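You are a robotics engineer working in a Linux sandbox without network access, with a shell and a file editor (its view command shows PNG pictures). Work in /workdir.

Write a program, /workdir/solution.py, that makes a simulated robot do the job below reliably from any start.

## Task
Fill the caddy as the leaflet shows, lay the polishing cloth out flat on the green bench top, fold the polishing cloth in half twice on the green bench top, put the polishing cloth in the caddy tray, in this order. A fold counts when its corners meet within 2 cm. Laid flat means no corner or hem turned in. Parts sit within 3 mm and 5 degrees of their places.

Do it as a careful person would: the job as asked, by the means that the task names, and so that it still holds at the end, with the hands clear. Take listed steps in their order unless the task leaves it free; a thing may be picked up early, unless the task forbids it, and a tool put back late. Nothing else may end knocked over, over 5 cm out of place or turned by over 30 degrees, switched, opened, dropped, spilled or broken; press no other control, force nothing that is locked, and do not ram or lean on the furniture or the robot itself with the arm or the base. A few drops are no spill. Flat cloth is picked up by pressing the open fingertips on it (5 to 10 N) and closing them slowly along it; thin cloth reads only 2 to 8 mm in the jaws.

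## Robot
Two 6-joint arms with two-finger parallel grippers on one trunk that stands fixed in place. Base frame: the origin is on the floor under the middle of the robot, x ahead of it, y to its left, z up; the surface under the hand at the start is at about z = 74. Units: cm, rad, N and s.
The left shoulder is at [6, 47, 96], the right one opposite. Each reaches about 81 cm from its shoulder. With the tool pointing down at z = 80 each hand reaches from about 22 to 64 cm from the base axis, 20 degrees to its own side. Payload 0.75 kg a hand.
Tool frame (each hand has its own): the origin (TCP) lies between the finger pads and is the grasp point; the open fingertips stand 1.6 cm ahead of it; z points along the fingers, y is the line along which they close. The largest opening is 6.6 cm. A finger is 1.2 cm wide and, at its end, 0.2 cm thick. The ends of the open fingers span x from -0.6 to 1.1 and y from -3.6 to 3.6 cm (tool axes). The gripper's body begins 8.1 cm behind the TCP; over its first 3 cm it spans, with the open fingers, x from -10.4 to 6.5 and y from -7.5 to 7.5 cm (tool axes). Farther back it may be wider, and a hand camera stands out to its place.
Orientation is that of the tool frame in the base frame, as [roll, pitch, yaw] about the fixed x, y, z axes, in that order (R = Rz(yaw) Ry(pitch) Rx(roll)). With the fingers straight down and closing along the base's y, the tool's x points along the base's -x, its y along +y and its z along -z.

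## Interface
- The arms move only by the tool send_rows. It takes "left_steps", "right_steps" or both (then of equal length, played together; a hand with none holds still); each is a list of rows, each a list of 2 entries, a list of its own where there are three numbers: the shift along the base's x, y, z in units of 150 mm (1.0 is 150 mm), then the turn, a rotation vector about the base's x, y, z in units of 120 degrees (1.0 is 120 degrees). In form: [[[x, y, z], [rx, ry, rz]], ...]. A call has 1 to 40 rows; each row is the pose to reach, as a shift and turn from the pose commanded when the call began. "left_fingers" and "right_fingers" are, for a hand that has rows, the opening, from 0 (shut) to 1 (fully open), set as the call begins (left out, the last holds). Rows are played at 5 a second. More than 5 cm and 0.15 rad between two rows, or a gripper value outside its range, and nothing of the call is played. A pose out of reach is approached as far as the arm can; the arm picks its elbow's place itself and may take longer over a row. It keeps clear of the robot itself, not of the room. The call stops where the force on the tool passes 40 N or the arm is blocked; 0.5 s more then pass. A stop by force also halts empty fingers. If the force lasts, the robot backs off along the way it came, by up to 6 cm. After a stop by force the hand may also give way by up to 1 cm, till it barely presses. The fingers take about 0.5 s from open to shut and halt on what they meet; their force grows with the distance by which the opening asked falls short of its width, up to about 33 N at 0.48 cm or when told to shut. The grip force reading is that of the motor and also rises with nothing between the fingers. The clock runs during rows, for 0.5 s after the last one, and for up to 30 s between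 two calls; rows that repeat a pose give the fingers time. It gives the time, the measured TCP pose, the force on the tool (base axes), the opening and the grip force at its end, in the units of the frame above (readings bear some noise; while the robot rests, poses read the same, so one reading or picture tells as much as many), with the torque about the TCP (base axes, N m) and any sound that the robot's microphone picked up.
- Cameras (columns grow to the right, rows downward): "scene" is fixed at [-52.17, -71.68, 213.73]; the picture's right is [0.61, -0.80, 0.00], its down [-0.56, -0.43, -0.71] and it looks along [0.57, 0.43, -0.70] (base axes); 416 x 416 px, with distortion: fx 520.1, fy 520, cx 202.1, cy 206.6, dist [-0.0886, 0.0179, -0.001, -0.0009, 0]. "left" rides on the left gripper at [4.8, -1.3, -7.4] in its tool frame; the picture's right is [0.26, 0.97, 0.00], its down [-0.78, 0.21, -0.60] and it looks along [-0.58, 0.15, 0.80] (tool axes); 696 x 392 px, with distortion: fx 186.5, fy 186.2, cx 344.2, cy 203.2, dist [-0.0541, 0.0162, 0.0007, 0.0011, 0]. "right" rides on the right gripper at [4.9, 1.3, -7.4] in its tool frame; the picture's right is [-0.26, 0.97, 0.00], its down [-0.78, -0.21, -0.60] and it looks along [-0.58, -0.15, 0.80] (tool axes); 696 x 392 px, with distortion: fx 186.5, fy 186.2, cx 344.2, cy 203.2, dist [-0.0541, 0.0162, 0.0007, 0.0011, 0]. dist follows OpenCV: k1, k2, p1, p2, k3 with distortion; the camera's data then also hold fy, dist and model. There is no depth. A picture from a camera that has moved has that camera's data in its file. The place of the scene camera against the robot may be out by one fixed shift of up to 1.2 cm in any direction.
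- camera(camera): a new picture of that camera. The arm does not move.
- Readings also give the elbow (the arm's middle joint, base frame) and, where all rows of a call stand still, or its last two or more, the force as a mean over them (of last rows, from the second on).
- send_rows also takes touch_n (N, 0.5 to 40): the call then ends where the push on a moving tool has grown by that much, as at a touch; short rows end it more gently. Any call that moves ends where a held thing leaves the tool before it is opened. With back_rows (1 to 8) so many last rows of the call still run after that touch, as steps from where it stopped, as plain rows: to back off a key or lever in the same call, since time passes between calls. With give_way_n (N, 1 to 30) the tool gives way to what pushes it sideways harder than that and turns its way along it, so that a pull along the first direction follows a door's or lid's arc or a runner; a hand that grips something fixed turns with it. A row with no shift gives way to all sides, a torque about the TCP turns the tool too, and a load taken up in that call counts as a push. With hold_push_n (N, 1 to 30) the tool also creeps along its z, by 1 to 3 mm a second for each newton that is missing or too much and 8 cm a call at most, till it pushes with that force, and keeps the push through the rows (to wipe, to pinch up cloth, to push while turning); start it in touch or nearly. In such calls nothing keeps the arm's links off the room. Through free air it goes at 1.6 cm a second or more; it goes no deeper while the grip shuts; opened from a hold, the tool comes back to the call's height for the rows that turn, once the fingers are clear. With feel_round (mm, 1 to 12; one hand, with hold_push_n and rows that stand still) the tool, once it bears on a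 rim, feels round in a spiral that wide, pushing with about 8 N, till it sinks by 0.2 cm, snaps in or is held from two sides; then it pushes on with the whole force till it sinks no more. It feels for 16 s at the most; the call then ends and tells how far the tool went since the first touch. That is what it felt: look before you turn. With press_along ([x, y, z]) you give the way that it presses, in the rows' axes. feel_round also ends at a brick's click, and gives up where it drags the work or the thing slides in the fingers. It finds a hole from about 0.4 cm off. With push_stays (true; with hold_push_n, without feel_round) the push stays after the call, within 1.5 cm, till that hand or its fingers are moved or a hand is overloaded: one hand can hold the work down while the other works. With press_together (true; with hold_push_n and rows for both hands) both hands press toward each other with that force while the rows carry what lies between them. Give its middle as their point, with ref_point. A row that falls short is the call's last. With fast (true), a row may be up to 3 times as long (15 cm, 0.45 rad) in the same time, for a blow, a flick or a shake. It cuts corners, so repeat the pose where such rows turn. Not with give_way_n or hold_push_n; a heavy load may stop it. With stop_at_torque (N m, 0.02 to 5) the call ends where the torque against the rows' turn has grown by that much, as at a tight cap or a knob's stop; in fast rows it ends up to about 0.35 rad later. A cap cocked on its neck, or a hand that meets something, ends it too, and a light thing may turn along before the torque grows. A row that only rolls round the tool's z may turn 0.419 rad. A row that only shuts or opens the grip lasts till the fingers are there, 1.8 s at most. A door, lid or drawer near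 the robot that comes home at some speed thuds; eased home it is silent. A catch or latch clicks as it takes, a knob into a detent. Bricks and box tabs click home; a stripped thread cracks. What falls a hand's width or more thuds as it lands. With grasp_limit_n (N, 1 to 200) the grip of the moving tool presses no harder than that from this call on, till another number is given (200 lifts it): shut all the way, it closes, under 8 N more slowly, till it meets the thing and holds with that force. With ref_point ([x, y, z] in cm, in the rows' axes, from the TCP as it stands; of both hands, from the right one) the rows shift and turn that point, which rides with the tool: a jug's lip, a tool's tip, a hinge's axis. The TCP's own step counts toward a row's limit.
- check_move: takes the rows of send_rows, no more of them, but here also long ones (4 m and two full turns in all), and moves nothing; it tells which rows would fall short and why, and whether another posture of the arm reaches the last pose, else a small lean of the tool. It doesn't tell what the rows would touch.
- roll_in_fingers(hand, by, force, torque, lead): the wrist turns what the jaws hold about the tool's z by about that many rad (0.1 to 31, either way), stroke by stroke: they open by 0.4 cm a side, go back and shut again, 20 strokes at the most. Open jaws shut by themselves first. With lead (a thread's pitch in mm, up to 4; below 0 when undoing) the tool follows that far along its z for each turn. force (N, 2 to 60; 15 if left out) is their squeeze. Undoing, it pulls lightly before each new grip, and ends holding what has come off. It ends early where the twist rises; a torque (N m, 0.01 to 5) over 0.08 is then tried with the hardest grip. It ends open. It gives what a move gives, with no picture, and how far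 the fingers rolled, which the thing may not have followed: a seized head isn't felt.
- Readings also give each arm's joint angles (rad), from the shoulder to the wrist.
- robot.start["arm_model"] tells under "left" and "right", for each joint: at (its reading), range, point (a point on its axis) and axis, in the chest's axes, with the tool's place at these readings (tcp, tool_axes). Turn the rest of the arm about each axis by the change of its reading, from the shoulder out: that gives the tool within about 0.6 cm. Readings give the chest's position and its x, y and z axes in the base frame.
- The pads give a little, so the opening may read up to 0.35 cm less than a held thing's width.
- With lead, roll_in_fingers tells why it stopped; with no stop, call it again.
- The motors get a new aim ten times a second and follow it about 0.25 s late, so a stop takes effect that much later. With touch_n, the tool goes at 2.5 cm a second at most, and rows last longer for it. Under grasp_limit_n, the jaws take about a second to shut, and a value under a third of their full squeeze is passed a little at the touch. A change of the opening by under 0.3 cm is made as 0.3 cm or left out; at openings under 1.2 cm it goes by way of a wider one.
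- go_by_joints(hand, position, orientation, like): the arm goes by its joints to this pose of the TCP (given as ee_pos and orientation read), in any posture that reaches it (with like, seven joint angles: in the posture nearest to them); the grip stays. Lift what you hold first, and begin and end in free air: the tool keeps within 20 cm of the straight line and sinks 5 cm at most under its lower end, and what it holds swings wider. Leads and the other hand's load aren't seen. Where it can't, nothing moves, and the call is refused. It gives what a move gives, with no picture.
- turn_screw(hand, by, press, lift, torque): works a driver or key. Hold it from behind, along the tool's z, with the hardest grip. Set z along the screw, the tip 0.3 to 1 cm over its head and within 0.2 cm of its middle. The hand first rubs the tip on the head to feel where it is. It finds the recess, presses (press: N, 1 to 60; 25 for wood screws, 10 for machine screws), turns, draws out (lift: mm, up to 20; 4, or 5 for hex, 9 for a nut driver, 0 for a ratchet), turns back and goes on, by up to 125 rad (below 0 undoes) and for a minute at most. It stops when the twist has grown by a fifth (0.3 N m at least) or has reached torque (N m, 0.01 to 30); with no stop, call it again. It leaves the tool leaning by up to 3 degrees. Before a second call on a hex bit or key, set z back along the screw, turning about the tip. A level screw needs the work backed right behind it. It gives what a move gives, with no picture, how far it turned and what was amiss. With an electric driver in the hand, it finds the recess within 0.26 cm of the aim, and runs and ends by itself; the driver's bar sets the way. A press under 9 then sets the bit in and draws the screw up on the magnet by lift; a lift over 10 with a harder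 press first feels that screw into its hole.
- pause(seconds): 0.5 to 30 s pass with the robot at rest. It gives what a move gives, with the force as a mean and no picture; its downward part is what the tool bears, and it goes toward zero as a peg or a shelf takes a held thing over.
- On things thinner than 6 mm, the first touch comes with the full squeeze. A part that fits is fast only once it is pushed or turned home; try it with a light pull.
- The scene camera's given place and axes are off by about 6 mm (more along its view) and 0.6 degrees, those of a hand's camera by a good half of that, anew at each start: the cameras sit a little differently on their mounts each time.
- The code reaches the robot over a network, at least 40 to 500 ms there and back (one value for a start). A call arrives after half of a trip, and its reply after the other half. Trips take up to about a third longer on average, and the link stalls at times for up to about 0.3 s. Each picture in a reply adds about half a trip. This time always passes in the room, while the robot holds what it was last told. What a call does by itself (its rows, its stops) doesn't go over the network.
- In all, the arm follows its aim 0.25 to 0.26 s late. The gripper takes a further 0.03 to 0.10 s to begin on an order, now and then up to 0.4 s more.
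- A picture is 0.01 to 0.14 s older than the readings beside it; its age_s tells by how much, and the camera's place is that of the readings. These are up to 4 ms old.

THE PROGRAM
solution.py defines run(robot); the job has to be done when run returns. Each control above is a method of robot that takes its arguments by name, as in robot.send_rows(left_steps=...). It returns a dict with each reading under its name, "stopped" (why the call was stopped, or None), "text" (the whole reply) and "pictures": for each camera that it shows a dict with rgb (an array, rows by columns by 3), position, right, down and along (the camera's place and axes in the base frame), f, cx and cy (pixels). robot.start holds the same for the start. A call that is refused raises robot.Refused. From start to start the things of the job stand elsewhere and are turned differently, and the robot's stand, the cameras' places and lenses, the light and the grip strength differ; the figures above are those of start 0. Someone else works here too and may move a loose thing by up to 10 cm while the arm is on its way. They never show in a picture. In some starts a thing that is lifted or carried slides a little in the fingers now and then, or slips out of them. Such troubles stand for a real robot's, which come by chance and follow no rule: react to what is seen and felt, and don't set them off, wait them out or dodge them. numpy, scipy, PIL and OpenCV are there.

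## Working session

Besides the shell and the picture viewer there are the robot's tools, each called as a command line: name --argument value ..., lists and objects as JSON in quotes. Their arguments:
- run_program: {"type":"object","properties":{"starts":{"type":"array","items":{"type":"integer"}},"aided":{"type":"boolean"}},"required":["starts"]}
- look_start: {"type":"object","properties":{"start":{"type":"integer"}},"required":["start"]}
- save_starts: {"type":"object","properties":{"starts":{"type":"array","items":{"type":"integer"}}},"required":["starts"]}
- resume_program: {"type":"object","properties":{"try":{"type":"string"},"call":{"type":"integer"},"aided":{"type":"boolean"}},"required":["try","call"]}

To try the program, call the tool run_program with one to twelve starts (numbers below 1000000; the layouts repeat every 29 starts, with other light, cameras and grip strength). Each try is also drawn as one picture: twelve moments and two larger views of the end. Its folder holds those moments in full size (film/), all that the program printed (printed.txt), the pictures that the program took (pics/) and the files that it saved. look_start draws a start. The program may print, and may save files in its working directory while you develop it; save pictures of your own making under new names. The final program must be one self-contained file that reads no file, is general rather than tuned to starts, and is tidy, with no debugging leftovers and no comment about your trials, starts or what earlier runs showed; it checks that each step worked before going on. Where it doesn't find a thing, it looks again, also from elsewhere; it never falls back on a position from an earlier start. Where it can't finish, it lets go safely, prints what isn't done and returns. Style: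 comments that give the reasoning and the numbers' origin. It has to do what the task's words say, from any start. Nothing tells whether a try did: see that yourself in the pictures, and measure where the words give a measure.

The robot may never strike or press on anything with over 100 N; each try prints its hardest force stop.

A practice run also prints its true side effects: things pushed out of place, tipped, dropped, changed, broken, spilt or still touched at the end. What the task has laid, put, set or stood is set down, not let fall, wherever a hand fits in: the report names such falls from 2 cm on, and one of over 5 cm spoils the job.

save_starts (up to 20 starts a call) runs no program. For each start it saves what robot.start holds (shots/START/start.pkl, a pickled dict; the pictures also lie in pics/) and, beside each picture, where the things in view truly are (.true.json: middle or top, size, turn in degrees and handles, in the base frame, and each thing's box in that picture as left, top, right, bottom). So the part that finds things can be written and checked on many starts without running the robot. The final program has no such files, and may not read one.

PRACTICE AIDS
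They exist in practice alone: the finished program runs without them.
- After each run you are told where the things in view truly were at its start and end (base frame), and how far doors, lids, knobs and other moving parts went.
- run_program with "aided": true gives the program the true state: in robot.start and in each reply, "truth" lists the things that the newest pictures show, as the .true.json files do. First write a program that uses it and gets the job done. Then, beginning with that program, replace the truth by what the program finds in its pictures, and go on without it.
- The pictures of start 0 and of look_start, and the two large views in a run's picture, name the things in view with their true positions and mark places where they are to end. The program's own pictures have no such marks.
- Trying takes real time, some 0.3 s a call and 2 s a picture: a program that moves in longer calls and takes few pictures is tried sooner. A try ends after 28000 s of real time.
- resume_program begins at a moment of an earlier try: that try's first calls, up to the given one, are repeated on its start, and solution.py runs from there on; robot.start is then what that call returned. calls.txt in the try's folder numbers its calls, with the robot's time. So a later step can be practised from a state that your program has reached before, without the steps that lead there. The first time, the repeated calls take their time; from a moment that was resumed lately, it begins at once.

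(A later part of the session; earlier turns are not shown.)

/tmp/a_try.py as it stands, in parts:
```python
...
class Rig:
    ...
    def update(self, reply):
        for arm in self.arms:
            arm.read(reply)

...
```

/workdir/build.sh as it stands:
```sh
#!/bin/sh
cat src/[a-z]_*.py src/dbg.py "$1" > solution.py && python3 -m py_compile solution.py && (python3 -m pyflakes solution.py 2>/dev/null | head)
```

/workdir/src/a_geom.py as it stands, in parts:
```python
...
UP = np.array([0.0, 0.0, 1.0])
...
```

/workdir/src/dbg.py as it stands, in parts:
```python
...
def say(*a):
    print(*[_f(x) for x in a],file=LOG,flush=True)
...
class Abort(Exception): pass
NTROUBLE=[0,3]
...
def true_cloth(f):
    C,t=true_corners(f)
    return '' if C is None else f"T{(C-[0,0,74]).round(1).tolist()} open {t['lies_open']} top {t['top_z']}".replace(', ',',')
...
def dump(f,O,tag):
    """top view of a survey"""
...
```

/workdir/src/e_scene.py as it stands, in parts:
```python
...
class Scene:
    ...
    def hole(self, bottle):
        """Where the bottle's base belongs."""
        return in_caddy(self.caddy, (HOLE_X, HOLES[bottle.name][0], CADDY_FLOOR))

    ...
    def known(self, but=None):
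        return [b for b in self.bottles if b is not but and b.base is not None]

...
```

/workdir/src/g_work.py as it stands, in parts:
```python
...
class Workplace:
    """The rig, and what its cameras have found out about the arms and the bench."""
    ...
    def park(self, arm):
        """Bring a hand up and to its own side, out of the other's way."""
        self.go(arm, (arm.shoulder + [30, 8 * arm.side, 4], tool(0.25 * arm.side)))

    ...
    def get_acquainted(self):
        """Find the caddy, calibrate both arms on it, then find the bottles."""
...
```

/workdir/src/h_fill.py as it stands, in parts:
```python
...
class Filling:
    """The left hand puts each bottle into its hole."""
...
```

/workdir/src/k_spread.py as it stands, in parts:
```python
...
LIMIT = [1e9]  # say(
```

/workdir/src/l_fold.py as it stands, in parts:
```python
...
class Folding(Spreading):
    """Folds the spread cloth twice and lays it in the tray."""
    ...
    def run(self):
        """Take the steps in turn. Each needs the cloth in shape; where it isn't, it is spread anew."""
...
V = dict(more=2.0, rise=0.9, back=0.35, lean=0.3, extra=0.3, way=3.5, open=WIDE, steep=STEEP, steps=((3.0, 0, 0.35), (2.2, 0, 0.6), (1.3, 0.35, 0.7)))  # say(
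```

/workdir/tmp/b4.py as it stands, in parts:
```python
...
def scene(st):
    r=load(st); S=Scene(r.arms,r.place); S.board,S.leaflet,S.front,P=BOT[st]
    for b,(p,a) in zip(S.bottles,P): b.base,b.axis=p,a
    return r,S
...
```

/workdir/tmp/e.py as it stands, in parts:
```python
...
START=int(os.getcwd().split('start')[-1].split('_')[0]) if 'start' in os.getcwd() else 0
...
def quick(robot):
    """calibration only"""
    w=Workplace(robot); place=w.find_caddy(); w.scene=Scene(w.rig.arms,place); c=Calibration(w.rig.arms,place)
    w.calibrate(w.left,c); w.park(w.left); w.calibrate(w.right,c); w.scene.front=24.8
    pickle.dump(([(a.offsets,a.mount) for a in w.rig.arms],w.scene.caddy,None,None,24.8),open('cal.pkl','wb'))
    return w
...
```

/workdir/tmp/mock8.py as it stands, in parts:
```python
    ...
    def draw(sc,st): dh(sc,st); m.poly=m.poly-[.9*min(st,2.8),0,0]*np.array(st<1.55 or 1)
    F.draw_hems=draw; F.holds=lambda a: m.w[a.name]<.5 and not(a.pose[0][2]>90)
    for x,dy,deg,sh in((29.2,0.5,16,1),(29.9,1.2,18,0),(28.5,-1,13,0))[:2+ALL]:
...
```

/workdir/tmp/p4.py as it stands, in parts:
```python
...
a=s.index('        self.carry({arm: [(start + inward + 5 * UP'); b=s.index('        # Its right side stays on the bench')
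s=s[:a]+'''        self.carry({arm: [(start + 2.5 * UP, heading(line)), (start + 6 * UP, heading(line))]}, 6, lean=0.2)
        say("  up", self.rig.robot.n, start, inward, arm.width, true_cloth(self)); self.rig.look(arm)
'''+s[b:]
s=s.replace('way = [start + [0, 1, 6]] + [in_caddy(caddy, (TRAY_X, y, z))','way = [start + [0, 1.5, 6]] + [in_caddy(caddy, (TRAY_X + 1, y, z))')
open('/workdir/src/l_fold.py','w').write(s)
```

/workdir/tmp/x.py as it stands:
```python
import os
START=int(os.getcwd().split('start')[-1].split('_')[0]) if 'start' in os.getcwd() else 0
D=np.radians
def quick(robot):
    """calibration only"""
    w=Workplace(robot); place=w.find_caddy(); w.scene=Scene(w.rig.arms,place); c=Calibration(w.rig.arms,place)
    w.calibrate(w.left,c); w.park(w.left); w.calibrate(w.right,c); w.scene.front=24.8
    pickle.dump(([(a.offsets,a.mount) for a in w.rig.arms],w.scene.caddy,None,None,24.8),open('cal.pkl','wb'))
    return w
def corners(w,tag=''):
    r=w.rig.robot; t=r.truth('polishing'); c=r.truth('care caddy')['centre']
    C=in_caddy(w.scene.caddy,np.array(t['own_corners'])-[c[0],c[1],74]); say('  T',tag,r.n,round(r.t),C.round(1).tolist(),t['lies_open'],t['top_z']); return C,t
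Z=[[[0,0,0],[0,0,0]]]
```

```bash
cd /workdir; cat src/j_hands.py src/k_spread.py
```

```text
# ---------------------------------------------------------------- handling the cloth

TOUCH_Z = BENCH_Z + 0.2               # of a fingertip that touches the cloth
PINCH = 4.0                           # the opening that a pinch begins with
INSET = 1.2                           # how far inside a corner the outer fingertip stands
WIDE = 4.5                            # the opening for a scoop, and for a pinch that is to be a fold
PLEAT = 0.1                           # jaws that read less after a pinch have only the very hem, and lose it
BIASES = (0.0, -0.012, 0.012)         # the calibration may leave the hand half a degree off level
PRESS = dict(hold_push_n=7, press_along=[0, 0, -1])       # within the 5 to 10 N that cloth asks for


def on_tips(spot, rot):
    """The tool pose whose fingertips' lowest edge is at the spot."""
    return spot - rot @ [0.25 + 0.85 * np.clip(-5 * rot[2, 0], -1, 1), 0, TIP], rot


def tips_of(pose):
    return pose[0] + pose[1][:, 2] * TIP


def yaw_of(rot):
    """The heading that a tilted hand has when it is set upright."""
    return heading(turn_onto(rot[:, 2], -UP) @ rot[:, 1]) - np.pi / 2


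def hands_gap(a, b):
    """The least distance between two hands at these poses."""
    balls = hand_balls(PINCH)
    one, other = (p + balls[:, :3] @ rot.T for p, rot in (a, b))
    return (norm(one[:, None] - other) - balls[:, 3] - balls[:, 3:]).min()


def glide(end, trailing, length, drag):
    """The way to its end for a hold on hanging cloth of this length, which is laid out trailing.

    The numbers are those of a chain drawn over a rough top, so the cloth stays just taut; its
    lower edge is dragged a little as well, which rolls out what has landed turned under.
    """
    return [end + trailing * (length * ahead + drag * undragged) + UP * length * height
            for height, ahead, undragged in ((1.03, 1, 1), (0.87, 0.67, 0.7), (0.66, 0.4, 0.5),
                                             (0.38, 0.16, 0.25), (0.17, 0.05, 0.08))]


class Pinch:
    """One hand pinching the cloth near a point of its outline, where the cloth runs inward.

    With both fingertips on the cloth, the top layer comes up as a pleat. With a dip, the hand
    leans so that only its outer fingertip is down, beside the edge: that scoops up all layers.
    """

    def __init__(self, arm, tip, inward, spot, yaw, opening, dip=0.0, lean=0.0):
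        self.arm, self.tip, self.inward, self.spot = arm, tip, inward, at_height(spot, TOUCH_Z)
        self.yaw, self.opening, self.dip, self.lean = yaw, opening, dip, lean
        across = flat(yaw + np.pi / 2)
        self.across = across if across @ inward > 0 else -across
        self.fingers = self.spot + np.outer([1, -1], self.across) * opening / 2      # inner, outer
        # The place on the flat cloth that the shut fingertips hold.
        self.hold = at_height(self.spot if dip else self.fingers[0], BENCH_Z)
        # To reach farther, the hand tilts about the jaws' line, which keeps the fingertips' heights.
        bearing = arm.bearing(spot)
        for self.tilt in np.arange(lean, 0.85, 0.07):
            rot = rot_of(np.cross(self.across, UP) * dip) @ tool(yaw, self.tilt * np.sign(np.cos(yaw - bearing)))
            self.pose = on_tips(self.spot + UP * max(np.sin(abs(dip)) * opening / 2 - 0.1 * (dip > 0), 0), rot)
            if arm.reaches(lifted(self.pose, 6)) and arm.reaches((self.pose[0] + 0.5 * flat(bearing), self.pose[1])):
                break

    def moved(self, tip, inward=None):
        """The same pinch for the cloth lying with its tip elsewhere, and perhaps turned."""
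        turn = 0.0 if inward is None else heading(inward) - heading(self.inward)
        return Pinch(self.arm, tip, rot_z(turn) @ self.inward, tip + rot_z(turn) @ (self.spot - self.tip),
                     self.yaw + turn, self.opening, self.dip, self.lean)


class Handling:
    """Looking at the cloth, pinching it up, carrying it and letting it go."""

    def __init__(self, work):
        self.work, self.rig, self.scene = work, work.rig, work.scene
        self.left, self.right = work.left, work.right

    def view_of(self, arm, target, distance=42):
        """A picture with the target in the middle of the part that the fingers leave free."""
        bearing = arm.bearing(target)
        target = at_height(target, BENCH_Z) - flat(bearing) * 0.07 * distance
        for tilt in (5, 15, 25, 35, 45, 55, 65):
            pose = aimed(target, distance, bearing, tilt)
            if arm.reaches(pose):
                break
        self.work.go(arm, pose, opening=0, speed=26)
        self.rig.last_view = self.rig.look(arm); return self.rig.last_view  # say(
        return self.rig.look(arm)

    def see_front(self, views):
        """Measure the bench's front edge again, where the cloth is folded; the green begins 0.35 cm behind it."""
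        xs = self.scene.front + np.arange(-1.2, 1.9, 0.05)
        green = bare = np.zeros(len(xs))
        for view in views:
            pixels = view.project(grid(xs, np.arange(-28, 2, 0.25), BENCH_Z), spread=3.0)
            seen = ((sample(view.free, pixels) > 0.99) & (sample(yellow(view), pixels) < 0.2)).all(0)
            green, bare = green + sample(view.bench(), pixels) @ seen, bare + seen.sum()
        if bare[0] > 12 and green[-1] - green[0] > 0.5 * bare[0]:
            self.scene.front = xs[np.cumsum(green - (green[0] + green[-1]) / 2).argmin()] - 0.35
        say("  front", self.scene.front, bare[0], green[0], green[-1])

    def survey(self, near):
        """The cloth's outline, from as many views as it takes to see all of it."""
        views, targets = [], []
        elsewhere = [np.array([x, self.scene.caddy[1] + y, BENCH_Z]) for y in (-50, -28, -72) for x in (36, 56)]
        for _ in range(8):
            targets.append(at_height(near, BENCH_Z))
            views.append(self.view_of(self.right, near))
            outline = Outline(views, self.scene)
            unseen = outline.points[outline.hidden] if outline.area > 40 else np.array(elsewhere)
            gaps = norm(unseen[:, None] - targets).min(1)
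            if gaps.max(initial=0) < 5:
                break
            # Aimed beyond the hidden stretch, the next view shows what the cloth has there.
            near = unseen[gaps.argmax()] + 4 * unit(unseen[gaps.argmax()] - outline.middle) * (outline.area > 40)
        outline.views = views  # say(
        if outline.area <= 40:
            raise Trouble("the cloth was not found on the bench")
        self.see_front(views)
        return outline

    def rate(self, pinch):
        """How awkward a pinch is; infinite if it can't be made."""
        cost = 0.5 * posture_cost(pinch.arm, pinch.pose, 6, 0.22, 2.88) + 1.5 * pinch.tilt
        cost += 0.15 * abs(wrap(pinch.yaw - pinch.arm.bearing(pinch.spot)))
        if not np.isfinite(cost) or pinch.fingers[:, 0].min() < self.scene.front + 0.5:
            return np.inf
        balls = hand_balls(pinch.opening)
        gap = self.scene.clearance([lifted(pinch.pose, 0.5)], balls[balls[:, 2] < -0.9])[0]
        return cost if gap > 0.8 and self.scene.caddy_distance(pinch.fingers).min() > 1.2 else np.inf

    def choices(self, arm, tip, inward, spots, opening=PINCH, ending=None):
        """(cost, pinch) for each of (spot, the jaws' line, cost), with the hand either way round.

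        ending is the tip and inward direction that the cloth is to be laid down with.
        """
        found = []
        for spot, across, cost in spots:
            for side in (1, -1):
                pinch = Pinch(arm, tip, inward, spot, heading(across) + side * np.pi / 2, opening)
                total = cost + self.rate(pinch) + (self.rate(pinch.moved(*ending)) if ending else 0)
                if np.isfinite(total):
                    # It should be possible still if the cloth is found a little farther away.
                    found.append((total + min(self.rate(pinch.moved(tip + 1.5 * flat(arm.bearing(tip)))), 3.0), pinch))
        return found

    def at_corner(self, arm, outline, tip, inward, inset=INSET):
        """The choices with both fingertips on a corner; along its diagonal they often slide over it."""
        near = (tip + grid(*[np.arange(-9, 9.1, 0.2)] * 2, 0.0)).reshape(-1, 3)
        spots = []
        for turn in np.arange(-1.6, 1.3, 0.4):
            across = flat(heading(inward) + turn)
            fingers = near + across * PINCH / 2 * np.array([1, -1])[:, None, None]
            depth = np.minimum(outline.depth(fingers), fingers[..., 0] - self.scene.front).min(0)
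            spot = near[(norm(near - tip) + 10 * np.maximum(0.7 * inset - depth, 0)).argmin()]
            spots.append((spot, across, abs(abs(turn) - 0.8)))
        return self.choices(arm, tip, inward, spots)

    @staticmethod
    def best_of(*choices, beside=None):
        """The best pinches, one from each hand's choices, that keep the hands clear of each other."""
        for picks in sorted(product(*choices), key=lambda picks: sum(cost for cost, _ in picks)):
            poses = [pinch.pose for _, pinch in picks] + ([beside] if beside else [])
            if len(poses) < 2 or min(hands_gap(lifted(poses[0], up), poses[1]) for up in (-2, 2)) > 3:
                return [pinch for _, pinch in picks]
        raise Trouble("the hands can't reach the cloth")

    def hover(self, pinch, height=6):
        self.work.go(pinch.arm, self.scene.raised(pinch.arm, pinch.pose, height), opening=pinch.opening)
        return self.rig.look(pinch.arm)

    def press(self, pinches, opened, rows, slide=0.0, dips=(0.0, 0.0), sink=0.0, apart=0.0, **options):
        """Bear on the bench with the jaws set to a share of their opening, sliding outward by slide.

        The hands lean farther outward by dips, about their wrists, whose joints stick least.
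        """
        options = {**PRESS, **options}
        for pinch, dip in zip(pinches, dips):
            turn = np.cross(pinch.across, UP) * dip
            shift = np.cross(turn, pinch.pose[1][:, 2] * WRIST_TO_TCP)
            way = np.array([0, apart * pinch.arm.side, -sink]) - slide * pinch.across
            options[pinch.arm.name + "_steps"] = [
                [((shift + way * min(row / 3, 1)) / 15).tolist(), (turn / np.radians(120)).tolist()]
                for row in range(1, rows + 1)]
            options[pinch.arm.name + "_fingers"] = min(opened * pinch.opening / MAX_OPENING, 1.0)
        self.rig.send(**options)
        for pinch in pinches:
            pinch.arm.lead = np.zeros(6)
            pinch.arm.resync()
            pinch.arm.goal = pinch.arm.pose

    def lines(self, ways, speed, **options):
        """Straight moves of the hands in step, as {arm: [poses]}."""
        return self.rig.play({arm: arm.line(*poses, speed=speed) for arm, poses in ways.items()}, **options)

    def touch_down(self, pinches):
        """Come down onto the cloth from 1.2 cm above; creeping alone, a joint might stick."""
        if not all(np.isfinite(posture_cost(p.arm, p.pose, 0, 0.18, 2.92)) for p in pinches):
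            raise Trouble("the cloth is out of reach")
        self.lines({p.arm: [lifted(p.pose, 1.2)] for p in pinches}, 9, hold=1)
        for pinch in pinches:
            self.rig.settle(pinch.arm, lifted(pinch.pose, 1.2), 0.25, 2)
        self.lines({p.arm: [lifted(p.pose, -0.15)] for p in pinches}, 4, hold=1, free=False)

    def level(self, pinches, opened, bias=0.0):
        """Bear on the bench with both fingertips: a degree off level, one is above the thin cloth."""
        for rows in (4, 3, 3, 3):
            lines = [p.arm.pose[1][:, 1] * np.sign(p.arm.pose[1][:, 1] @ p.across) for p in pinches]
            lacks = np.array([p.dip + bias - np.arcsin(line[2]) for p, line in zip(pinches, lines)])
            say("   level", np.degrees(lacks))
            if rows == 3 and np.abs(lacks).max() < 0.005:
                break
            self.press(pinches, opened, rows, dips=lacks * (np.abs(lacks) > 0.003))

    def pinch_up(self, *pinches, bias=0.0):
        """Press the open fingertips down, shut them along the cloth and tell whether they hold it."""
        self.touch_down(pinches)
        self.level(pinches, 1, bias)
        say("  pressed", [(p.arm.pose[0] - p.pose[0], p.arm.force[2]) for p in pinches])
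        self.press(pinches, 0, 4)
        say("  shut", [(p.arm.pose[0] - p.pose[0], p.arm.width, p.arm.grip) for p in pinches])
        self.lines({p.arm: [lifted(p.pose, 2.2)] for p in pinches}, 6, hold=1)
        say("  up", [p.arm.width for p in pinches], self.rig.robot.t, true_cloth(self))
        return all(self.holds(pinch.arm, PLEAT) for pinch in pinches)

    def take(self, pinch, outline, radius=5.0):
        """Make a pinch where the hand's own camera shows its place to be, and return it."""
        planned = pinch
        for bias in BIASES:
            shift, fit = outline.shift_in(self.hover(pinch), planned.tip, radius, pinch.tip - planned.tip)
            pinch = planned.moved(planned.tip + shift)
            say("  hover", pinch.arm.name, self.rig.robot.n, shift[:2], fit, "yaw", np.degrees([pinch.yaw, pinch.tilt, heading(pinch.across) - heading(pinch.inward)]).round(), true_tip(self, pinch.tip))
            if fit < 0.3:
                raise Trouble("the cloth is not where it was")
            if self.pinch_up(pinch, bias=bias):
                return pinch
        raise Trouble("the cloth couldn't be pinched up")

    @staticmethod
    def holds(arm, least=0.03):
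        """Empty jaws read 0.00 and one layer of the cloth 0.06 cm."""
        return least < arm.width < 2.5

    @staticmethod
    def holding(arm, spot, yaw, lean):
        """Joint angles that bring the fingertips to the spot, tilted by lean or as the reach asks, or None."""
        bearing = arm.bearing(spot)
        best = (np.inf, None)
        for tilt in np.arange(lean, 1.9, 0.05):
            # Kept in the arm's own plane, the hand passes smoothly through the straight wrist.
            rot = tool(bearing, tilt, np.clip(wrap(bearing - yaw), -2.7, 2.7))
            q = arm.inverse((spot - rot[:, 2] * TIP, rot))
            if q is not None and arm.within_limits(q):
                best = min(best, (tilt + 4 * max(0.7 - q[2], 0), q), key=lambda b: b[0])
        return best[1]

    def carry(self, ways, speed=14.0, hold=1, lean=0.0):
        """Lead the hands in step along {arm: [(fingertips' spot, heading), ...]}; lean is one for all or one each."""
        qs = {}
        for (arm, way), least in zip(ways.items(), np.broadcast_to(lean, len(ways))):
            keys = np.array([[*spot, arm.bearing(spot) + wrap(turn - arm.bearing(spot)), least]
                             for spot, turn in [(tips_of(arm.pose), yaw_of(arm.pose[1])), *way]])
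            keys[0, 4] = max(np.arccos(np.clip(-arm.pose[1][2, 2], -1, 1)), least)
            dense = np.vstack([np.linspace(a, b, 9)[1:] for a, b in zip(keys, keys[1:])])
            path = [self.holding(arm, key[:3], *key[3:]) for key in dense]
< truncated lines 271-366 >
...go_round(self, arm, turn):
        """Move the level, open hand on an arc round the hanging cloth, to point at it from there."""
        now = wrap(heading(arm.pose[1][:, 2]) - arm.bearing(HANG))
        turns = np.linspace(now, turn, 2 + int(abs(turn - now) / 0.2))[1:]
        self.rig.move(arm, *[aimed(at_height(HANG, 94), 18, arm.bearing(HANG) + t, 90) for t in turns], speed=25, hold=2)

    def look_round(self, arm, holder):
        """The cloth hanging from the other hand, seen from straight on and from both sides."""
        self.work.go(arm, aimed(at_height(HANG, 94), 18, arm.bearing(HANG), 90), opening=MAX_OPENING)
        views = [self.rig.look(arm)]
        for side in (-1, 1):
            self.go_round(arm, side * arm.side * np.pi / 4)
            views.append(self.rig.look(arm))
        hanging = Hanging(views, tips_of(holder.pose))
        say("HANG", arm.name, self.rig.robot.n, self.rig.robot.t, hanging.length, hanging.tip, true_cloth(self))
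        if hanging.tip[2] < 102.5 or holder.pose[0][2] < HANG[2] - 5:
            return hanging
        # Seen from far below, a tip can't be told from what hangs in front of it.
        self.carry({holder: [(HANG - 12 * UP, yaw_of(holder.pose[1]))]})
        return self.look_round(arm, holder)

    def take_tip(self, arm, hanging, height):
        """Shut the level jaws so high above the hanging cloth's tip, and tell whether they hold it."""
        tail, point = hanging.section(height + 1.4, 5), hanging.section(height, 3).mean(0)
        yaw = min(arm.bearing(HANG) + np.radians([45, -45]), key=lambda a: np.ptp(tail @ flat(a + np.pi / 2)))
        self.go_round(arm, yaw - arm.bearing(HANG))
        # Low down the wrist has to clear the robot's platform, higher up its straight posture.
        before, pose = (aimed(point, short, yaw, 75 + 1.2 * (point[2] - 88)) for short in (9, 0))
        self.rig.move(arm, before)
        self.rig.move(arm, pose, speed=10, hold=2)
        self.rig.shut(arm)
        say("  grip", arm.name, self.rig.robot.n, np.degrees(yaw).round(), arm.pose[0], arm.pose[0] - pose[0], arm.width, true_near(self, arm))
        if self.holds(arm):
            self.rig.move(arm, (pose[0], rot_z(arm.bearing(pose[0]) - yaw) @ pose[1]))
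            return True
        self.rig.move(arm, before, opening=MAX_OPENING)
        self.go_round(arm, 0)
        return False

    def pass_on(self, arm, other, length):
        """The hand that holds the tip lifts it, as the other one lets go."""
        # The old hold goes round and down to its own side first, so that the cloth doesn't fall far.
        spots = np.linspace(tips_of(arm.pose), at_height(HANG, 110), 4)[1:]
        aparts = min(0.88 * length, 27) * unit([[0, other.side, up] for up in (0.7, 0.1, -0.4)])
        self.carry({arm: [(spot, arm.bearing(spot)) for spot in spots],
                    other: [(spot, other.bearing(spot)) for spot in spots + aparts]}, 18, lean=0.6)
        self.rig.jaws(other, MAX_OPENING)
        self.rig.swing(other, (other.pose[0] - 12 * flat(other.bearing(HANG)) + 3 * UP, other.pose[1]))
        # From jaws that lie one above the other, the cloth hangs straightest.
        self.carry({arm: [(HANG, arm.bearing(HANG) - arm.side * np.pi / 2)]}, 12, hold=3)

    def take_diagonal(self):
        """Pass the cloth from hand to hand till they hold opposite corners; return how far apart."""
        free, holder, misses = self.left, self.right, 0
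        for enough in (35, 35, 34, 33, 32, 32):
            hanging = self.look_round(free, holder)
            if not self.take_tip(free, hanging, 2.5 if misses else 1.6):
                # Turned another way, it shows another outline.
                misses += 1
                yaw = holder.bearing(HANG) - holder.side * (0.5 if misses % 2 else 2.3)
                self.carry({holder: [(tips_of(holder.pose), yaw)]}, hold=5)
            elif hanging.length > enough:     # from a corner it hangs 44 cm, less the grip and its curling
                return min(hanging.length + (-0.4 if misses else 0.5), 38.5)
            else:
                self.pass_on(free, holder, hanging.length)
                free, holder, misses = holder, free, 0
        raise Trouble("two opposite corners were not found")

    def bring_both(self, ends, yaws, rises=(0.25, 0.55, 0.85, 1), shares=(0, 0.15, 0.55, 1), lean=0.0):
        """Bring both hands to their ends, upward first, with the cloth between them kept as taut."""
        starts, ends = np.array([tips_of(arm.pose) for arm in self.rig.arms]), np.array(ends)
        lines = np.array([starts[1] - starts[0], ends[1] - ends[0]])
        ways = {}
        for arm, start, end, yaw, side in zip(self.rig.arms, starts, ends, yaws, (-1, 1)):
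            first = wrap(yaw_of(arm.pose[1]) - arm.bearing(start)) + arm.bearing(start)
            last = wrap(yaw - arm.bearing(end)) + arm.bearing(end)
            ways[arm] = []
            for share, rise in zip(shares, rises):
                middle = starts.mean(0) + (ends - starts).mean(0) * [share, share, rise]
                half = unit([1 - share, share] @ unit(lines)) * ([1 - share, share] @ norm(lines)) / 2
                ways[arm].append((middle + side * half, first + (last - first) * share))
        self.carry(ways, 16, hold=4, lean=lean)
        say("  hang", self.rig.robot.t, np.degrees(yaws).round(), norm(lines[1]), true_cloth(self))

    def lay(self, ways, yaws, lean=0.0, above=3.0):
        """Lift the cloth till it hangs clear above the start of both hands' ways, and lead it along them."""
        self.bring_both([way[0] + above * UP for way in ways], yaws, lean=lean)
        self.rig.look()  # say(
        self.carry({arm: [(spot, yaw) for spot in way] for arm, way, yaw in zip(self.rig.arms, ways, yaws)}, 11, lean=lean)
        say("  laid", true_cloth(self))

    def lay_triangle(self, span):
        """Stretch the diagonal and lay the two halves on each other; the left hand keeps hold."""
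        yaws, steps = (-np.pi / 2, np.pi / 2), (0.25, 0.5, 0.75, 1)
        self.bring_both([self.spot(44, 1.5 + across, 35) for across in (0, span)], yaws, steps, steps)
        ways = [glide(self.spot(30, 1.5 + across, 0), AHEAD, 24, 3) for across in (0, span)]
        self.carry({arm: [(spot, yaw) for spot in (way[0] + 4 * UP, *way)]
                    for arm, way, yaw in zip(self.rig.arms, ways, yaws)}, 12, lean=0.35)
        self.release({self.right: 3 * toward(-90)})
        return self.spot(50, 1.5 + span / 2, 0)

    def take_apex(self, near):
        """The right hand pinches the triangle's top layer, which may end 7 cm short of the lower one."""
        pinch = None
        for depth in (0, 9, 6.5):
            if pinch:
                self.undo(pinch)
            outline = Outline([self.view_of(self.right, near - 3 * AHEAD, 30)], self.scene)
            outline.views = [self.rig.last_view]; dump(self, outline, "apex"); say("APEX", depth, self.rig.robot.n, self.rig.robot.t, true_cloth(self))
            points = outline.points[np.abs(outline.points[:, 1] - near[1]) < 13]
            if outline.area < 150 or not len(points):
                raise Trouble("the cloth's free corners were not seen")
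            tip = points[points[:, 0].argmax()]
            if depth:
                spot = tip - AHEAD * np.clip(tip[0] - 36.5, 6.5, depth)
                spots = [(spot, flat(turn), abs(abs(turn) - 0.8)) for turn in np.arange(-1.2, 1.3, 0.4)]
                choices = self.choices(self.right, tip, -AHEAD, spots)
            else:
                choices = self.at_corner(self.right, outline, tip, -AHEAD)
            pinch = self.take(self.best_of(choices, beside=self.left.pose)[0], outline, 9.0)
            if self.right.width < 0.29:       # a pleat of one layer reads up to 0.27 cm
                break
        return pinch

    def lay_away(self, lengths, acrosses, yaws):
        """Draw the cloth out away from the robot, from so far below each hand and right of its edge.

        Its lower end is let down in front of the bench, whose edge then combs the corners out.
        The hands stay above the bottles till the near hem is well on the bench, and sink short of them.
        """
        front = self.scene.front
        ways = [[self.spot(x, 1 + across, max(length - less, 10))
                 for x, less in ((front - 3.3, 1), (front - 3.3, 9), (33, 14), (44, 17), (56.5, 17.5))]
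                + [self.spot(52.5, 1 + across, 5.5)] for length, across in zip(lengths, acrosses)]
        self.lay(ways, yaws, 0.25)
        self.release({arm: 0 * AHEAD for arm in self.rig.arms}, 3.0)
        self.near = self.spot(43, SIDE / 2, 0)

    def near_corners(self, outline):
        """The outline's near left and near right tip, each as doubt, tip and inward direction."""
        corners, found = outline.corners(), []
        for way in (toward(135), toward(-135)):
            point = outline.points[(outline.points @ way).argmax()]
            close = [corner[:3] for corner in corners if norm(corner[1] - point) < 3]
            found.append(close[0] if close else (9.0, point, -way))
        say("  near", [(doubt, true_tip(self, tip), round(np.degrees(heading(inward)))) for doubt, tip, inward in found], norm(found[0][1] - found[1][1]))
        return found

    def take_both(self, outline, pinches):
        """Make two pinches, one after the other, since each draws the cloth along a little."""
        return [self.take(pinch, outline) for pinch in pinches]

    def turn_round(self, outline, corners):
        """Lay the cloth away from the robot by its near tips, so that the far ones come near."""
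        pinches = self.best_of(*(self.at_corner(arm, outline, tip, inward, 1.8)
                                 for arm, (_, tip, inward) in zip(self.rig.arms, corners)))
        # Where the holds lie on the cloth, going by its near hem and the better of its corners.
        point, hem = outline.longest_edge(-AHEAD)
        lengths = [SIDE - (pinch.hold - point) @ np.cross(UP, hem) for pinch in pinches]
        left = corners[0][1] if corners[0][0] < corners[1][0] else corners[1][1] - SIDE * hem
        acrosses = np.array([(pinch.spot - left) @ hem for pinch in pinches])
        say("  turn", np.degrees(heading(hem)), lengths, acrosses)
        pinches = self.take_both(outline, pinches)
        self.lay_away(np.clip(lengths, 17, 29), acrosses - acrosses[0] + np.clip(acrosses[0], 2, 7), [pinch.yaw for pinch in pinches])

    def lay_flat(self, outline, corners):
        """Let the cloth hang from its near hem and draw it out toward the robot."""
        choices, hem = [], unit(corners[1][1] - corners[0][1])
        square = np.cross(UP, hem)
        for arm, (_, tip, _), ending in zip(self.rig.arms, corners, self.endings):
            # Square to the hem and 2.5 cm from the corner, a pleat can be drawn out again.
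            edge = outline.points[norm(outline.points - tip - hem * arm.side * 2.5).argmin()]
            choices.append(self.choices(arm, tip, unit(hem * arm.side + square),
                                        [(edge + square * (PINCH / 2 + 1), square, 0)], ending=ending))
        pinches = self.take_both(outline, self.best_of(*choices))
        laid = [pinch.moved(*ending) for pinch, ending in zip(pinches, self.endings)]
        self.lay([glide(p.hold, AHEAD, NEAR_X + SIDE - p.hold[0], 4.5) for p in laid], [p.yaw for p in laid])
        self.undo(*laid)
        self.near = self.spot(NEAR_X + 14, SIDE / 2, 0)

    def open_out(self, outline):
        """Get from any heap to the cloth lying open."""
        self.hang_up(outline)
        pinch = self.take_apex(self.lay_triangle(self.take_diagonal()))
        span = max(norm(tips_of(self.left.pose) - tips_of(self.right.pose)), 22)
        self.lay_away([SIDE - 2, SIDE - 0.7 * norm(pinch.hold - pinch.tip)], [2, 1.5 + span], (-np.pi / 2, pinch.yaw))

    @staticmethod
    def lies_flat(outline):
        corners, gap = outline.quadrangle()
        return gap < 1.1 and np.abs(norm(corners - np.roll(corners, 1, 0)) - SIDE).max() < 1.3

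    def spread(self, outline, anew=False):
        """Work on the cloth till it lies flat, and return its outline; anew, it is taken up in any case."""
        troubles, turns, laid = 0, 0, False
        for attempt in range(14):
            if self.lies_flat(outline) and (attempt or not anew):
                return outline
            if self.rig.robot.t > LIMIT[0]: raise Abort("late")  # say(
            corners = self.near_corners(outline)
            apart = norm(corners[0][1] - corners[1][1])
            # A side that is folded in seldom comes out by turning the cloth round more than twice.
            stuck = troubles > 1 or turns > 1 + 2 * (apart > SIDE - 1.5)
            try:
                if outline.area < 0.55 * SIDE ** 2 or not 18 < apart < SIDE + 2 or stuck:
                    last = "open_out"  # say(
                    if self.rig.robot.t > LIMIT[0] - 130: raise Abort("late")  # say(
                    turns, laid = 0, False
                    self.open_out(outline)
                elif not troubles and not laid and apart > SIDE - 1.5 and all(
                        doubt < 1.6 and tip[0] > self.scene.front + 1 for doubt, tip, _ in corners):
                    last = "lay_flat"  # say(
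                    turns, laid = 0, True         # a hem that this leaves tucked under would stay so a second time
                    self.lay_flat(outline, corners)
                else:
                    last = "turn_round"  # say(
                    turns, laid = turns + 1, False
                    self.turn_round(outline, corners)
                troubles = 0
            except Trouble as trouble:
                say("TROUBLE", last, trouble); last = "let_go"
                troubles += 1
                self.let_go()
            outline = self.look(last)
        raise Trouble("the cloth wouldn't lie flat")

    def let_go(self):
        """After a mishap: lower what is still held onto the bench, open the jaws and rise."""
        holders = [arm for arm in self.rig.arms if self.holds(arm)]
        # One hand is enough to lower the cloth, and two might pull against each other.
        for arm in sorted(self.rig.arms, key=lambda arm: arm in holders[-1:]):
            if arm in holders[-1:] and tips_of(arm.pose)[2] > BENCH_Z + 4:
                # It is lifted clear of the caddy and the bench's edge, and let down on free bench.
                self.near = self.spot(42, 16 - 3 * arm.side, 3)
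                spots = [at_height(0.7 * tips_of(arm.pose) + 0.3 * HANG, 118), at_height(self.near, 118), self.near]
                with suppress(Trouble):
                    self.carry({arm: [(spot, arm.bearing(spot)) for spot in spots]}, 16)
            self.rig.jaws(arm, 4.0)
            if arm.pose[0][2] < ABOVE_ALL:
                self.rig.swing(arm, self.scene.raised(arm, arm.pose, ABOVE_ALL - arm.pose[0][2]), speed=12)
            self.work.park(arm)
LIMIT = [1e9]  # say(
```

```bash
cd /workdir; sed -n 266,305p src/j_hands.py; sed -n 1,62p src/k_spread.py; sed -i 's/F.holds=lambda a: /F.holds=lambda a,least=0: /' tmp/mock8.py
cat > tmp/e21.py <<'EOF'
def seat(w):
    for b in w.scene.bottles: b.base,b.axis,b.seated=w.scene.hole(b),UP,True
def fill_main(robot):
    w=Workplace(robot); w.get_acquainted(); say('acq',robot.t,w.scene.caddy,[b.name for b in w.scene.known()])
    pickle.dump(([(a.offsets,a.mount) for a in w.rig.arms],w.scene.caddy,w.scene.board,w.scene.leaflet,w.scene.front),open('cal.pkl','wb'))
    Filling(w).run(); w.park(w.left); say('done',robot.t); print('done',robot.t,NTROUBLE[0])
def main(robot):
    if START>=528: return fill_main(robot)
    w=quick(robot); seat(w); F=Folding(w); LIMIT[0]=470
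    V.update([dict(),dict(way=2.0,open=2.6)][START//2%2]); say('V',V)
    look=F.look
    def limited(tag):
        O=look(tag)
        if robot.t>620 and tag not in('fold_again','drawn'): raise Abort('late')
        return O
    F.look=limited
    try: F.run(); say('END',robot.n,robot.t,true_cloth(F))
    except (Abort,Trouble) as t: say('ABORT',t)
EOF
cat tmp/x.py tmp/e21.py > tmp/e.py; ./build.sh tmp/e.py; cd tmp; time python3 mock8.py 14 29 2>&1 | tail -60
```

```text
            keys = np.array([[*spot, arm.bearing(spot) + wrap(turn - arm.bearing(spot)), least]
                             for spot, turn in [(tips_of(arm.pose), yaw_of(arm.pose[1])), *way]])
            keys[0, 4] = max(np.arccos(np.clip(-arm.pose[1][2, 2], -1, 1)), least)
            dense = np.vstack([np.linspace(a, b, 9)[1:] for a, b in zip(keys, keys[1:])])
            path = [self.holding(arm, key[:3], *key[3:]) for key in dense]
            if any(q is None for q in path):
                raise Trouble(f"the {arm.name} hand can't reach as far as the cloth is to go")
            qs[arm] = np.array([arm.angles] + path)
        spans = [[max(norm(b[0] - a[0]) / (speed / 5), norm(vector_of(b[1] @ a[1].T)) / 0.11, 1e-6)
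                  for a, b in zip(map(arm.forward, q), map(arm.forward, q[1:]))] for arm, q in qs.items()]
        ends = np.r_[0, np.cumsum(np.max(spans, axis=0))]
        shares = np.pad(np.linspace(0, ends[-1], int(ends[-1]) + 2), (3, 4), "edge")
        # Averaged over a second, the hanging cloth's period, the way doesn't set it swinging.
        paths = {arm: np.array([np.convolve(np.interp(shares, ends, column), [0.2] * 5, "valid")
                                for column in q.T]).T for arm, q in qs.items()}
        stopped = self.rig.play(paths, hold=hold)
        if stopped and any(norm(arm.pose[0] - arm.forward(q[-1])[0]) > 1.5 for arm, q in qs.items()):
            raise Trouble(f"the hands were stopped: {stopped}")
        if not all(self.holds(arm) for arm in ways):
            raise Trouble("the cloth has slipped out")

    def undo(self, *pinches):
        """Set pinches down where they belong and open them while pressing, which draws the pleat out.

        The shut jaws hold the cloth where the inner fingertip took it, so that one is to stay put.
        """
        shut = [pinch.moved(pinch.tip + pinch.fingers[0] - pinch.spot) for pinch in pinches]
        self.touch_down(shut)
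        self.level(shut, 0)
        self.press(shut, 1.1, 5, slide=0.5 + shut[0].opening / 2, apart=0.3)
        say("  undone", [(p.arm.pose[0] - p.pose[0], p.arm.width) for p in pinches])
        self.lines({p.arm: [self.scene.raised(p.arm, p.arm.pose, 7)] for p in shut}, 10)

    def release(self, outwards, opening=2.4, steps=((0.6, 0.1), (1, 0.6))):
        """Open {arm: shift} and draw back by that much, in steps of (share, rise): that lays the held fold over."""
        for arm in outwards:
            self.rig.jaws(arm, opening)
        self.rig.play({arm: arm.swing(*[self.scene.raised(arm, (arm.goal[0] + way * out, arm.goal[1]), up)
                                        for out, up in (*steps, (1, 7))], speed=8)
                       for arm, way in outwards.items()})


# ---------------------------------------------------------------- spreading the cloth

NEAR_X = 28.5                         # where the spread cloth's near edge is to lie
AHEAD = np.array([1.0, 0.0, 0.0])
HANG = np.array([37.0, 0.0, 130.0])   # from here the cloth hangs within both hands' reach


def toward(degrees):
    return flat(np.radians(degrees))


class Spreading(Handling):
    """Lays the cloth out flat.

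    Whatever hangs lowest is a corner, and under that hangs the opposite one. Stretched between
    the two, the cloth is laid down as a doubled triangle, whose top layer ends in a third corner.
    From two neighbouring corners it hangs open. Corners that trail as it is laid come to lie
    flat, so it is laid away from the robot first, and then back by those.
    """

    def __init__(self, work):
        super().__init__(work)
        # The cloth's left edge: clear of the caddy, and where both hands reach it.
        self.edge = min(self.scene.caddy[1] - 15, 3.0)
        self.near = np.array([48, self.scene.caddy[1] - 53, BENCH_Z])
        # The near hem is laid a little stretched, or it keeps a wrinkle.
        self.endings = [(self.spot(NEAR_X, -0.3, 0.1), toward(-45)), (self.spot(NEAR_X, SIDE + 0.3, 0.1), toward(45))]

    def spot(self, x, across, height):
        """A point so far to the right of the cloth's left edge and so high over the bench."""
        return np.array([x, self.edge - across, BENCH_Z + height])

    def look(self, tag=""):
        self.work.park(self.left)
        outline = self.survey(self.near)
        self.near = outline.middle
        corners, gap = outline.quadrangle()  # say(
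        dump(self, outline, tag); say("LOOK", tag, self.rig.robot.n, self.rig.robot.t, len(outline.views), round(outline.area / SIDE ** 2, 3), norm(corners - np.roll(corners, 1, 0)), round(float(gap), 2), true_cloth(self))
        return outline

    def hang_up(self, outline):
        """The right hand pinches the cloth near a tip of its outline, and lifts it."""
        cells = (outline.middle + grid(*[np.arange(-24, 24.1, 0.75)] * 2, 0.0)).reshape(-1, 3)
        tips = np.array([tip for _, tip, _, _ in outline.corners()] or [outline.middle])
        costs = 3 * np.maximum(2.8 - outline.depth(cells), 0) + norm(cells[:, None] - tips).min(1)
        costs += np.maximum(norm((cells - self.right.shoulder)[:, :2]) - 56, 0) - 0.5 * norm(cells - outline.middle)
        costs += 3 * np.maximum(6 - self.scene.caddy_distance(cells), 0) + 3 * np.maximum(self.scene.front + 4 - cells[:, 0], 0)
        spot = cells[costs.argmin()]
        inward = unit(outline.middle - spot + 0.01 * AHEAD)
        lines = [(spot, flat(heading(inward) + turn), abs(turn)) for turn in (0, 0.5, -0.5, 1, -1)]
        pinch, = self.best_of(self.choices(self.right, spot, inward, lines, 5.0))
        self.work.go(self.right, self.scene.raised(self.right, pinch.pose, 12), opening=pinch.opening)
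        say("  heap", true_tip(self, spot))
        if not self.pinch_up(pinch):
            raise Trouble("the cloth couldn't be pinched up")
        self.carry({self.right: [(at_height(0.8 * spot + 0.2 * HANG, 108), pinch.yaw),
                                 (HANG, self.right.bearing(HANG) + np.pi / 2)]}, 18)

    def go_round(self, arm, turn):
        """Move the level, open hand on an arc round the hanging cloth, to point at it from there."""
  MOCK gap right -0.5 [ 26.08 -11.74  75.38]
  MOCK gap right 0.9 [ 25.88 -11.59  76.72]
  MOCK hands 1.7 [27.77 -0.78 77.36]
  MOCK hands 1.6 [27.77 -0.78 76.01]
  MOCK gap left 1.0 [27.77 -0.78 76.01]
  MOCK gap left 1.0 [27.77 -0.78 76.01]
  MOCK hands 1.6 [27.77 -0.78 76.01]
  MOCK gap left 1.0 [27.77 -0.78 75.93]
  MOCK hands 1.6 [27.77 -0.78 75.93]
  MOCK gap left 0.9 [27.77 -0.78 75.85]
  MOCK hands 1.6 [27.77 -0.78 75.85]
  MOCK gap left 0.9 [27.77 -0.78 75.81]
  MOCK hands 1.6 [27.77 -0.78 75.77]
  MOCK gap left 0.9 [27.77 -0.78 75.77]
  MOCK hands 1.6 [27.77 -0.78 75.77]
  MOCK gap left 0.9 [27.79 -0.79 75.81]
  MOCK hands 1.7 [ 26.21 -12.1   77.55]
  MOCK gap right -0.4 [ 26.54 -12.6   78.52]
  MOCK straight right 1.3 [ 26.75 -12.75  79.18] [1.03 0.33 2.24 0.   0.13 2.65]
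  MOCK hands 0.8 [ 40.77 -17.    80.01]
  MOCK hands 1.3 [46.61 -7.23 76.26]
  MOCK hands 1.3 [46.75 -7.28 76.92]
  MOCK hands 1.5 [ 47.04 -18.98  83.43]
-- fold2 202
True
  MOCK gap right 0.5 [ 27.14 -14.17  76.56]
  MOCK gap right 0.1 [ 27.14 -14.17  75.75]
  MOCK gap right 0.1 [ 27.14 -14.17  75.21]
  MOCK gap right -0.1 [ 26.86 -14.2   75.18]
  MOCK gap right 0.0 [ 26.81 -14.16  75.44]
  MOCK gap right 0.5 [ 27.14 -14.17  76.56]
  MOCK gap right 0.1 [ 27.14 -14.17  75.75]
  MOCK gap right 0.1 [ 27.14 -14.17  75.21]
  MOCK gap right -0.6 [ 26.13 -14.27  75.1 ]
  MOCK gap right -0.5 [ 26.08 -14.23  75.38]
  MOCK gap right 0.9 [ 25.88 -14.08  76.72]
  MOCK gap left 0.6 [27.21 -3.2  77.36]
  MOCK hands 1.7 [27.21 -3.2  77.36]
  MOCK gap left 0.4 [27.21 -3.2  76.19]
  MOCK hands 1.5 [27.21 -3.2  76.19]
  MOCK gap left 0.4 [27.21 -3.2  76.01]
  MOCK hands 1.5 [27.21 -3.2  76.01]
  MOCK gap left 0.4 [27.21 -3.2  75.97]
  MOCK hands 1.5 [27.21 -3.2  75.97]
  MOCK gap left 0.4 [27.21 -3.2  75.89]
  MOCK hands 1.5 [27.21 -3.2  75.89]
  MOCK gap left 0.4 [27.21 -3.2  75.77]
  MOCK hands 1.5 [27.21 -3.2  75.81]
  MOCK gap left 0.4 [27.21 -3.2  75.77]
  MOCK hands 1.5 [27.21 -3.2  75.77]
  MOCK gap left 0.4 [27.23 -3.21 75.81]
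  MOCK hands 1.7 [ 26.21 -14.6   77.55]
  MOCK gap right -0.4 [ 26.54 -15.04  78.5 ]
  MOCK straight right 0.9 [ 26.75 -15.16  79.16] [0.99 0.29 2.32 0.   0.09 2.61]
  MOCK hands 1.1 [ 41.25 -18.64  80.52]
-- tray 282
-- tray 335
-- clear 380
-- clear 427
-- end 472
real	0m18.585s
user	0m18.596s
sys	0m0.443s
```

```bash
cd /workdir; for r in 046 056; do for d in runs/${r}_start*; do echo -n "$d: "; grep -hE "^FLAT" $d/log.txt | head -1 | tr '\n' ' '; echo; done; done; grep -n "def run" -A40 src/h_fill.py | head -70
```

```text
runs/046_start504: FLAT 117 291.7 
runs/046_start505: FLAT 138 314.9 
runs/046_start506: FLAT 224 529.3 
runs/046_start507: 
runs/046_start508: 
runs/046_start509: FLAT 218 524.9 
runs/046_start510: FLAT 138 339.5 
runs/046_start511: FLAT 236 547.7 
runs/046_start512: FLAT 118 299.0 
runs/046_start513: FLAT 154 352.9 
runs/046_start514: 
runs/046_start515: FLAT 153 382.7 
runs/056_start516: FLAT 133 320.3 
runs/056_start517: 
runs/056_start518: FLAT 125 304.0 
runs/056_start519: 
runs/056_start520: FLAT 105 266.1 
runs/056_start521: FLAT 180 413.4 
runs/056_start522: 
runs/056_start523: FLAT 203 508.8 
runs/056_start524: FLAT 116 340.7 
runs/056_start525: FLAT 210 529.2 
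runs/056_start526: FLAT 126 290.3 
runs/056_start527: 
12:    def run(self):
13-        mishaps = 0
14-        while mishaps < 10:
15-            todo = [b for b in self.scene.known() if not b.seated]
16-            bottle, plan = self.planner.next_move(todo)
17-            say("PLAN", bottle and (bottle.name, plan[0], plan[1][0], plan[2][0], np.array(plan[1][1])), self.rig.robot.t)
18-            if bottle and bottle.detours < 6:
19-                try:
20-                    self.transfer(bottle, *plan)
21-                    continue
22-                except Trouble as trouble:
23-                    say("TROUBLE", trouble); abort_check()
24-                    mishaps += 1
25-                    self.free_hand(bottle)
26-            elif self.all_seated():
27-                return
28-            else:
29-                mishaps += 4
30-            self.work.look_again()
31-        raise Trouble("not in the caddy: " + ", ".join(b.name for b in self.scene.bottles if not b.seated))
32-
33-    def all_seated(self):
34-        """Whether two new views show all the bottles upright and down in their holes."""
35-        if all(bottle.seated for bottle in self.scene.bottles):
36-            views = list(self.work.views(self.arm, [((10, 0), 22, 25, 35, 0), ((10, 0), 22, 0, 30, 40)]))
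37-            for bottle in self.scene.bottles:
38-                bottle.seated = bottle.sits_in_hole(views)
39-        return all(bottle.seated for bottle in self.scene.bottles)
40-
41-    def transfer(self, bottle, kind, pick, put):
42-        self.take(bottle, *pick[1:])
43-        if kind == "hole":
44-            self.insert(bottle, put[1])
45-        else:
46-            bottle.detours += 1
47-            self.set_down(bottle, put[1], *put[3:])
48-        self.let_go(bottle, put[2])
49-        if kind == "hole":
50-            bottle.seated = True
51-
52-    def step(self, *poses, **options):
```

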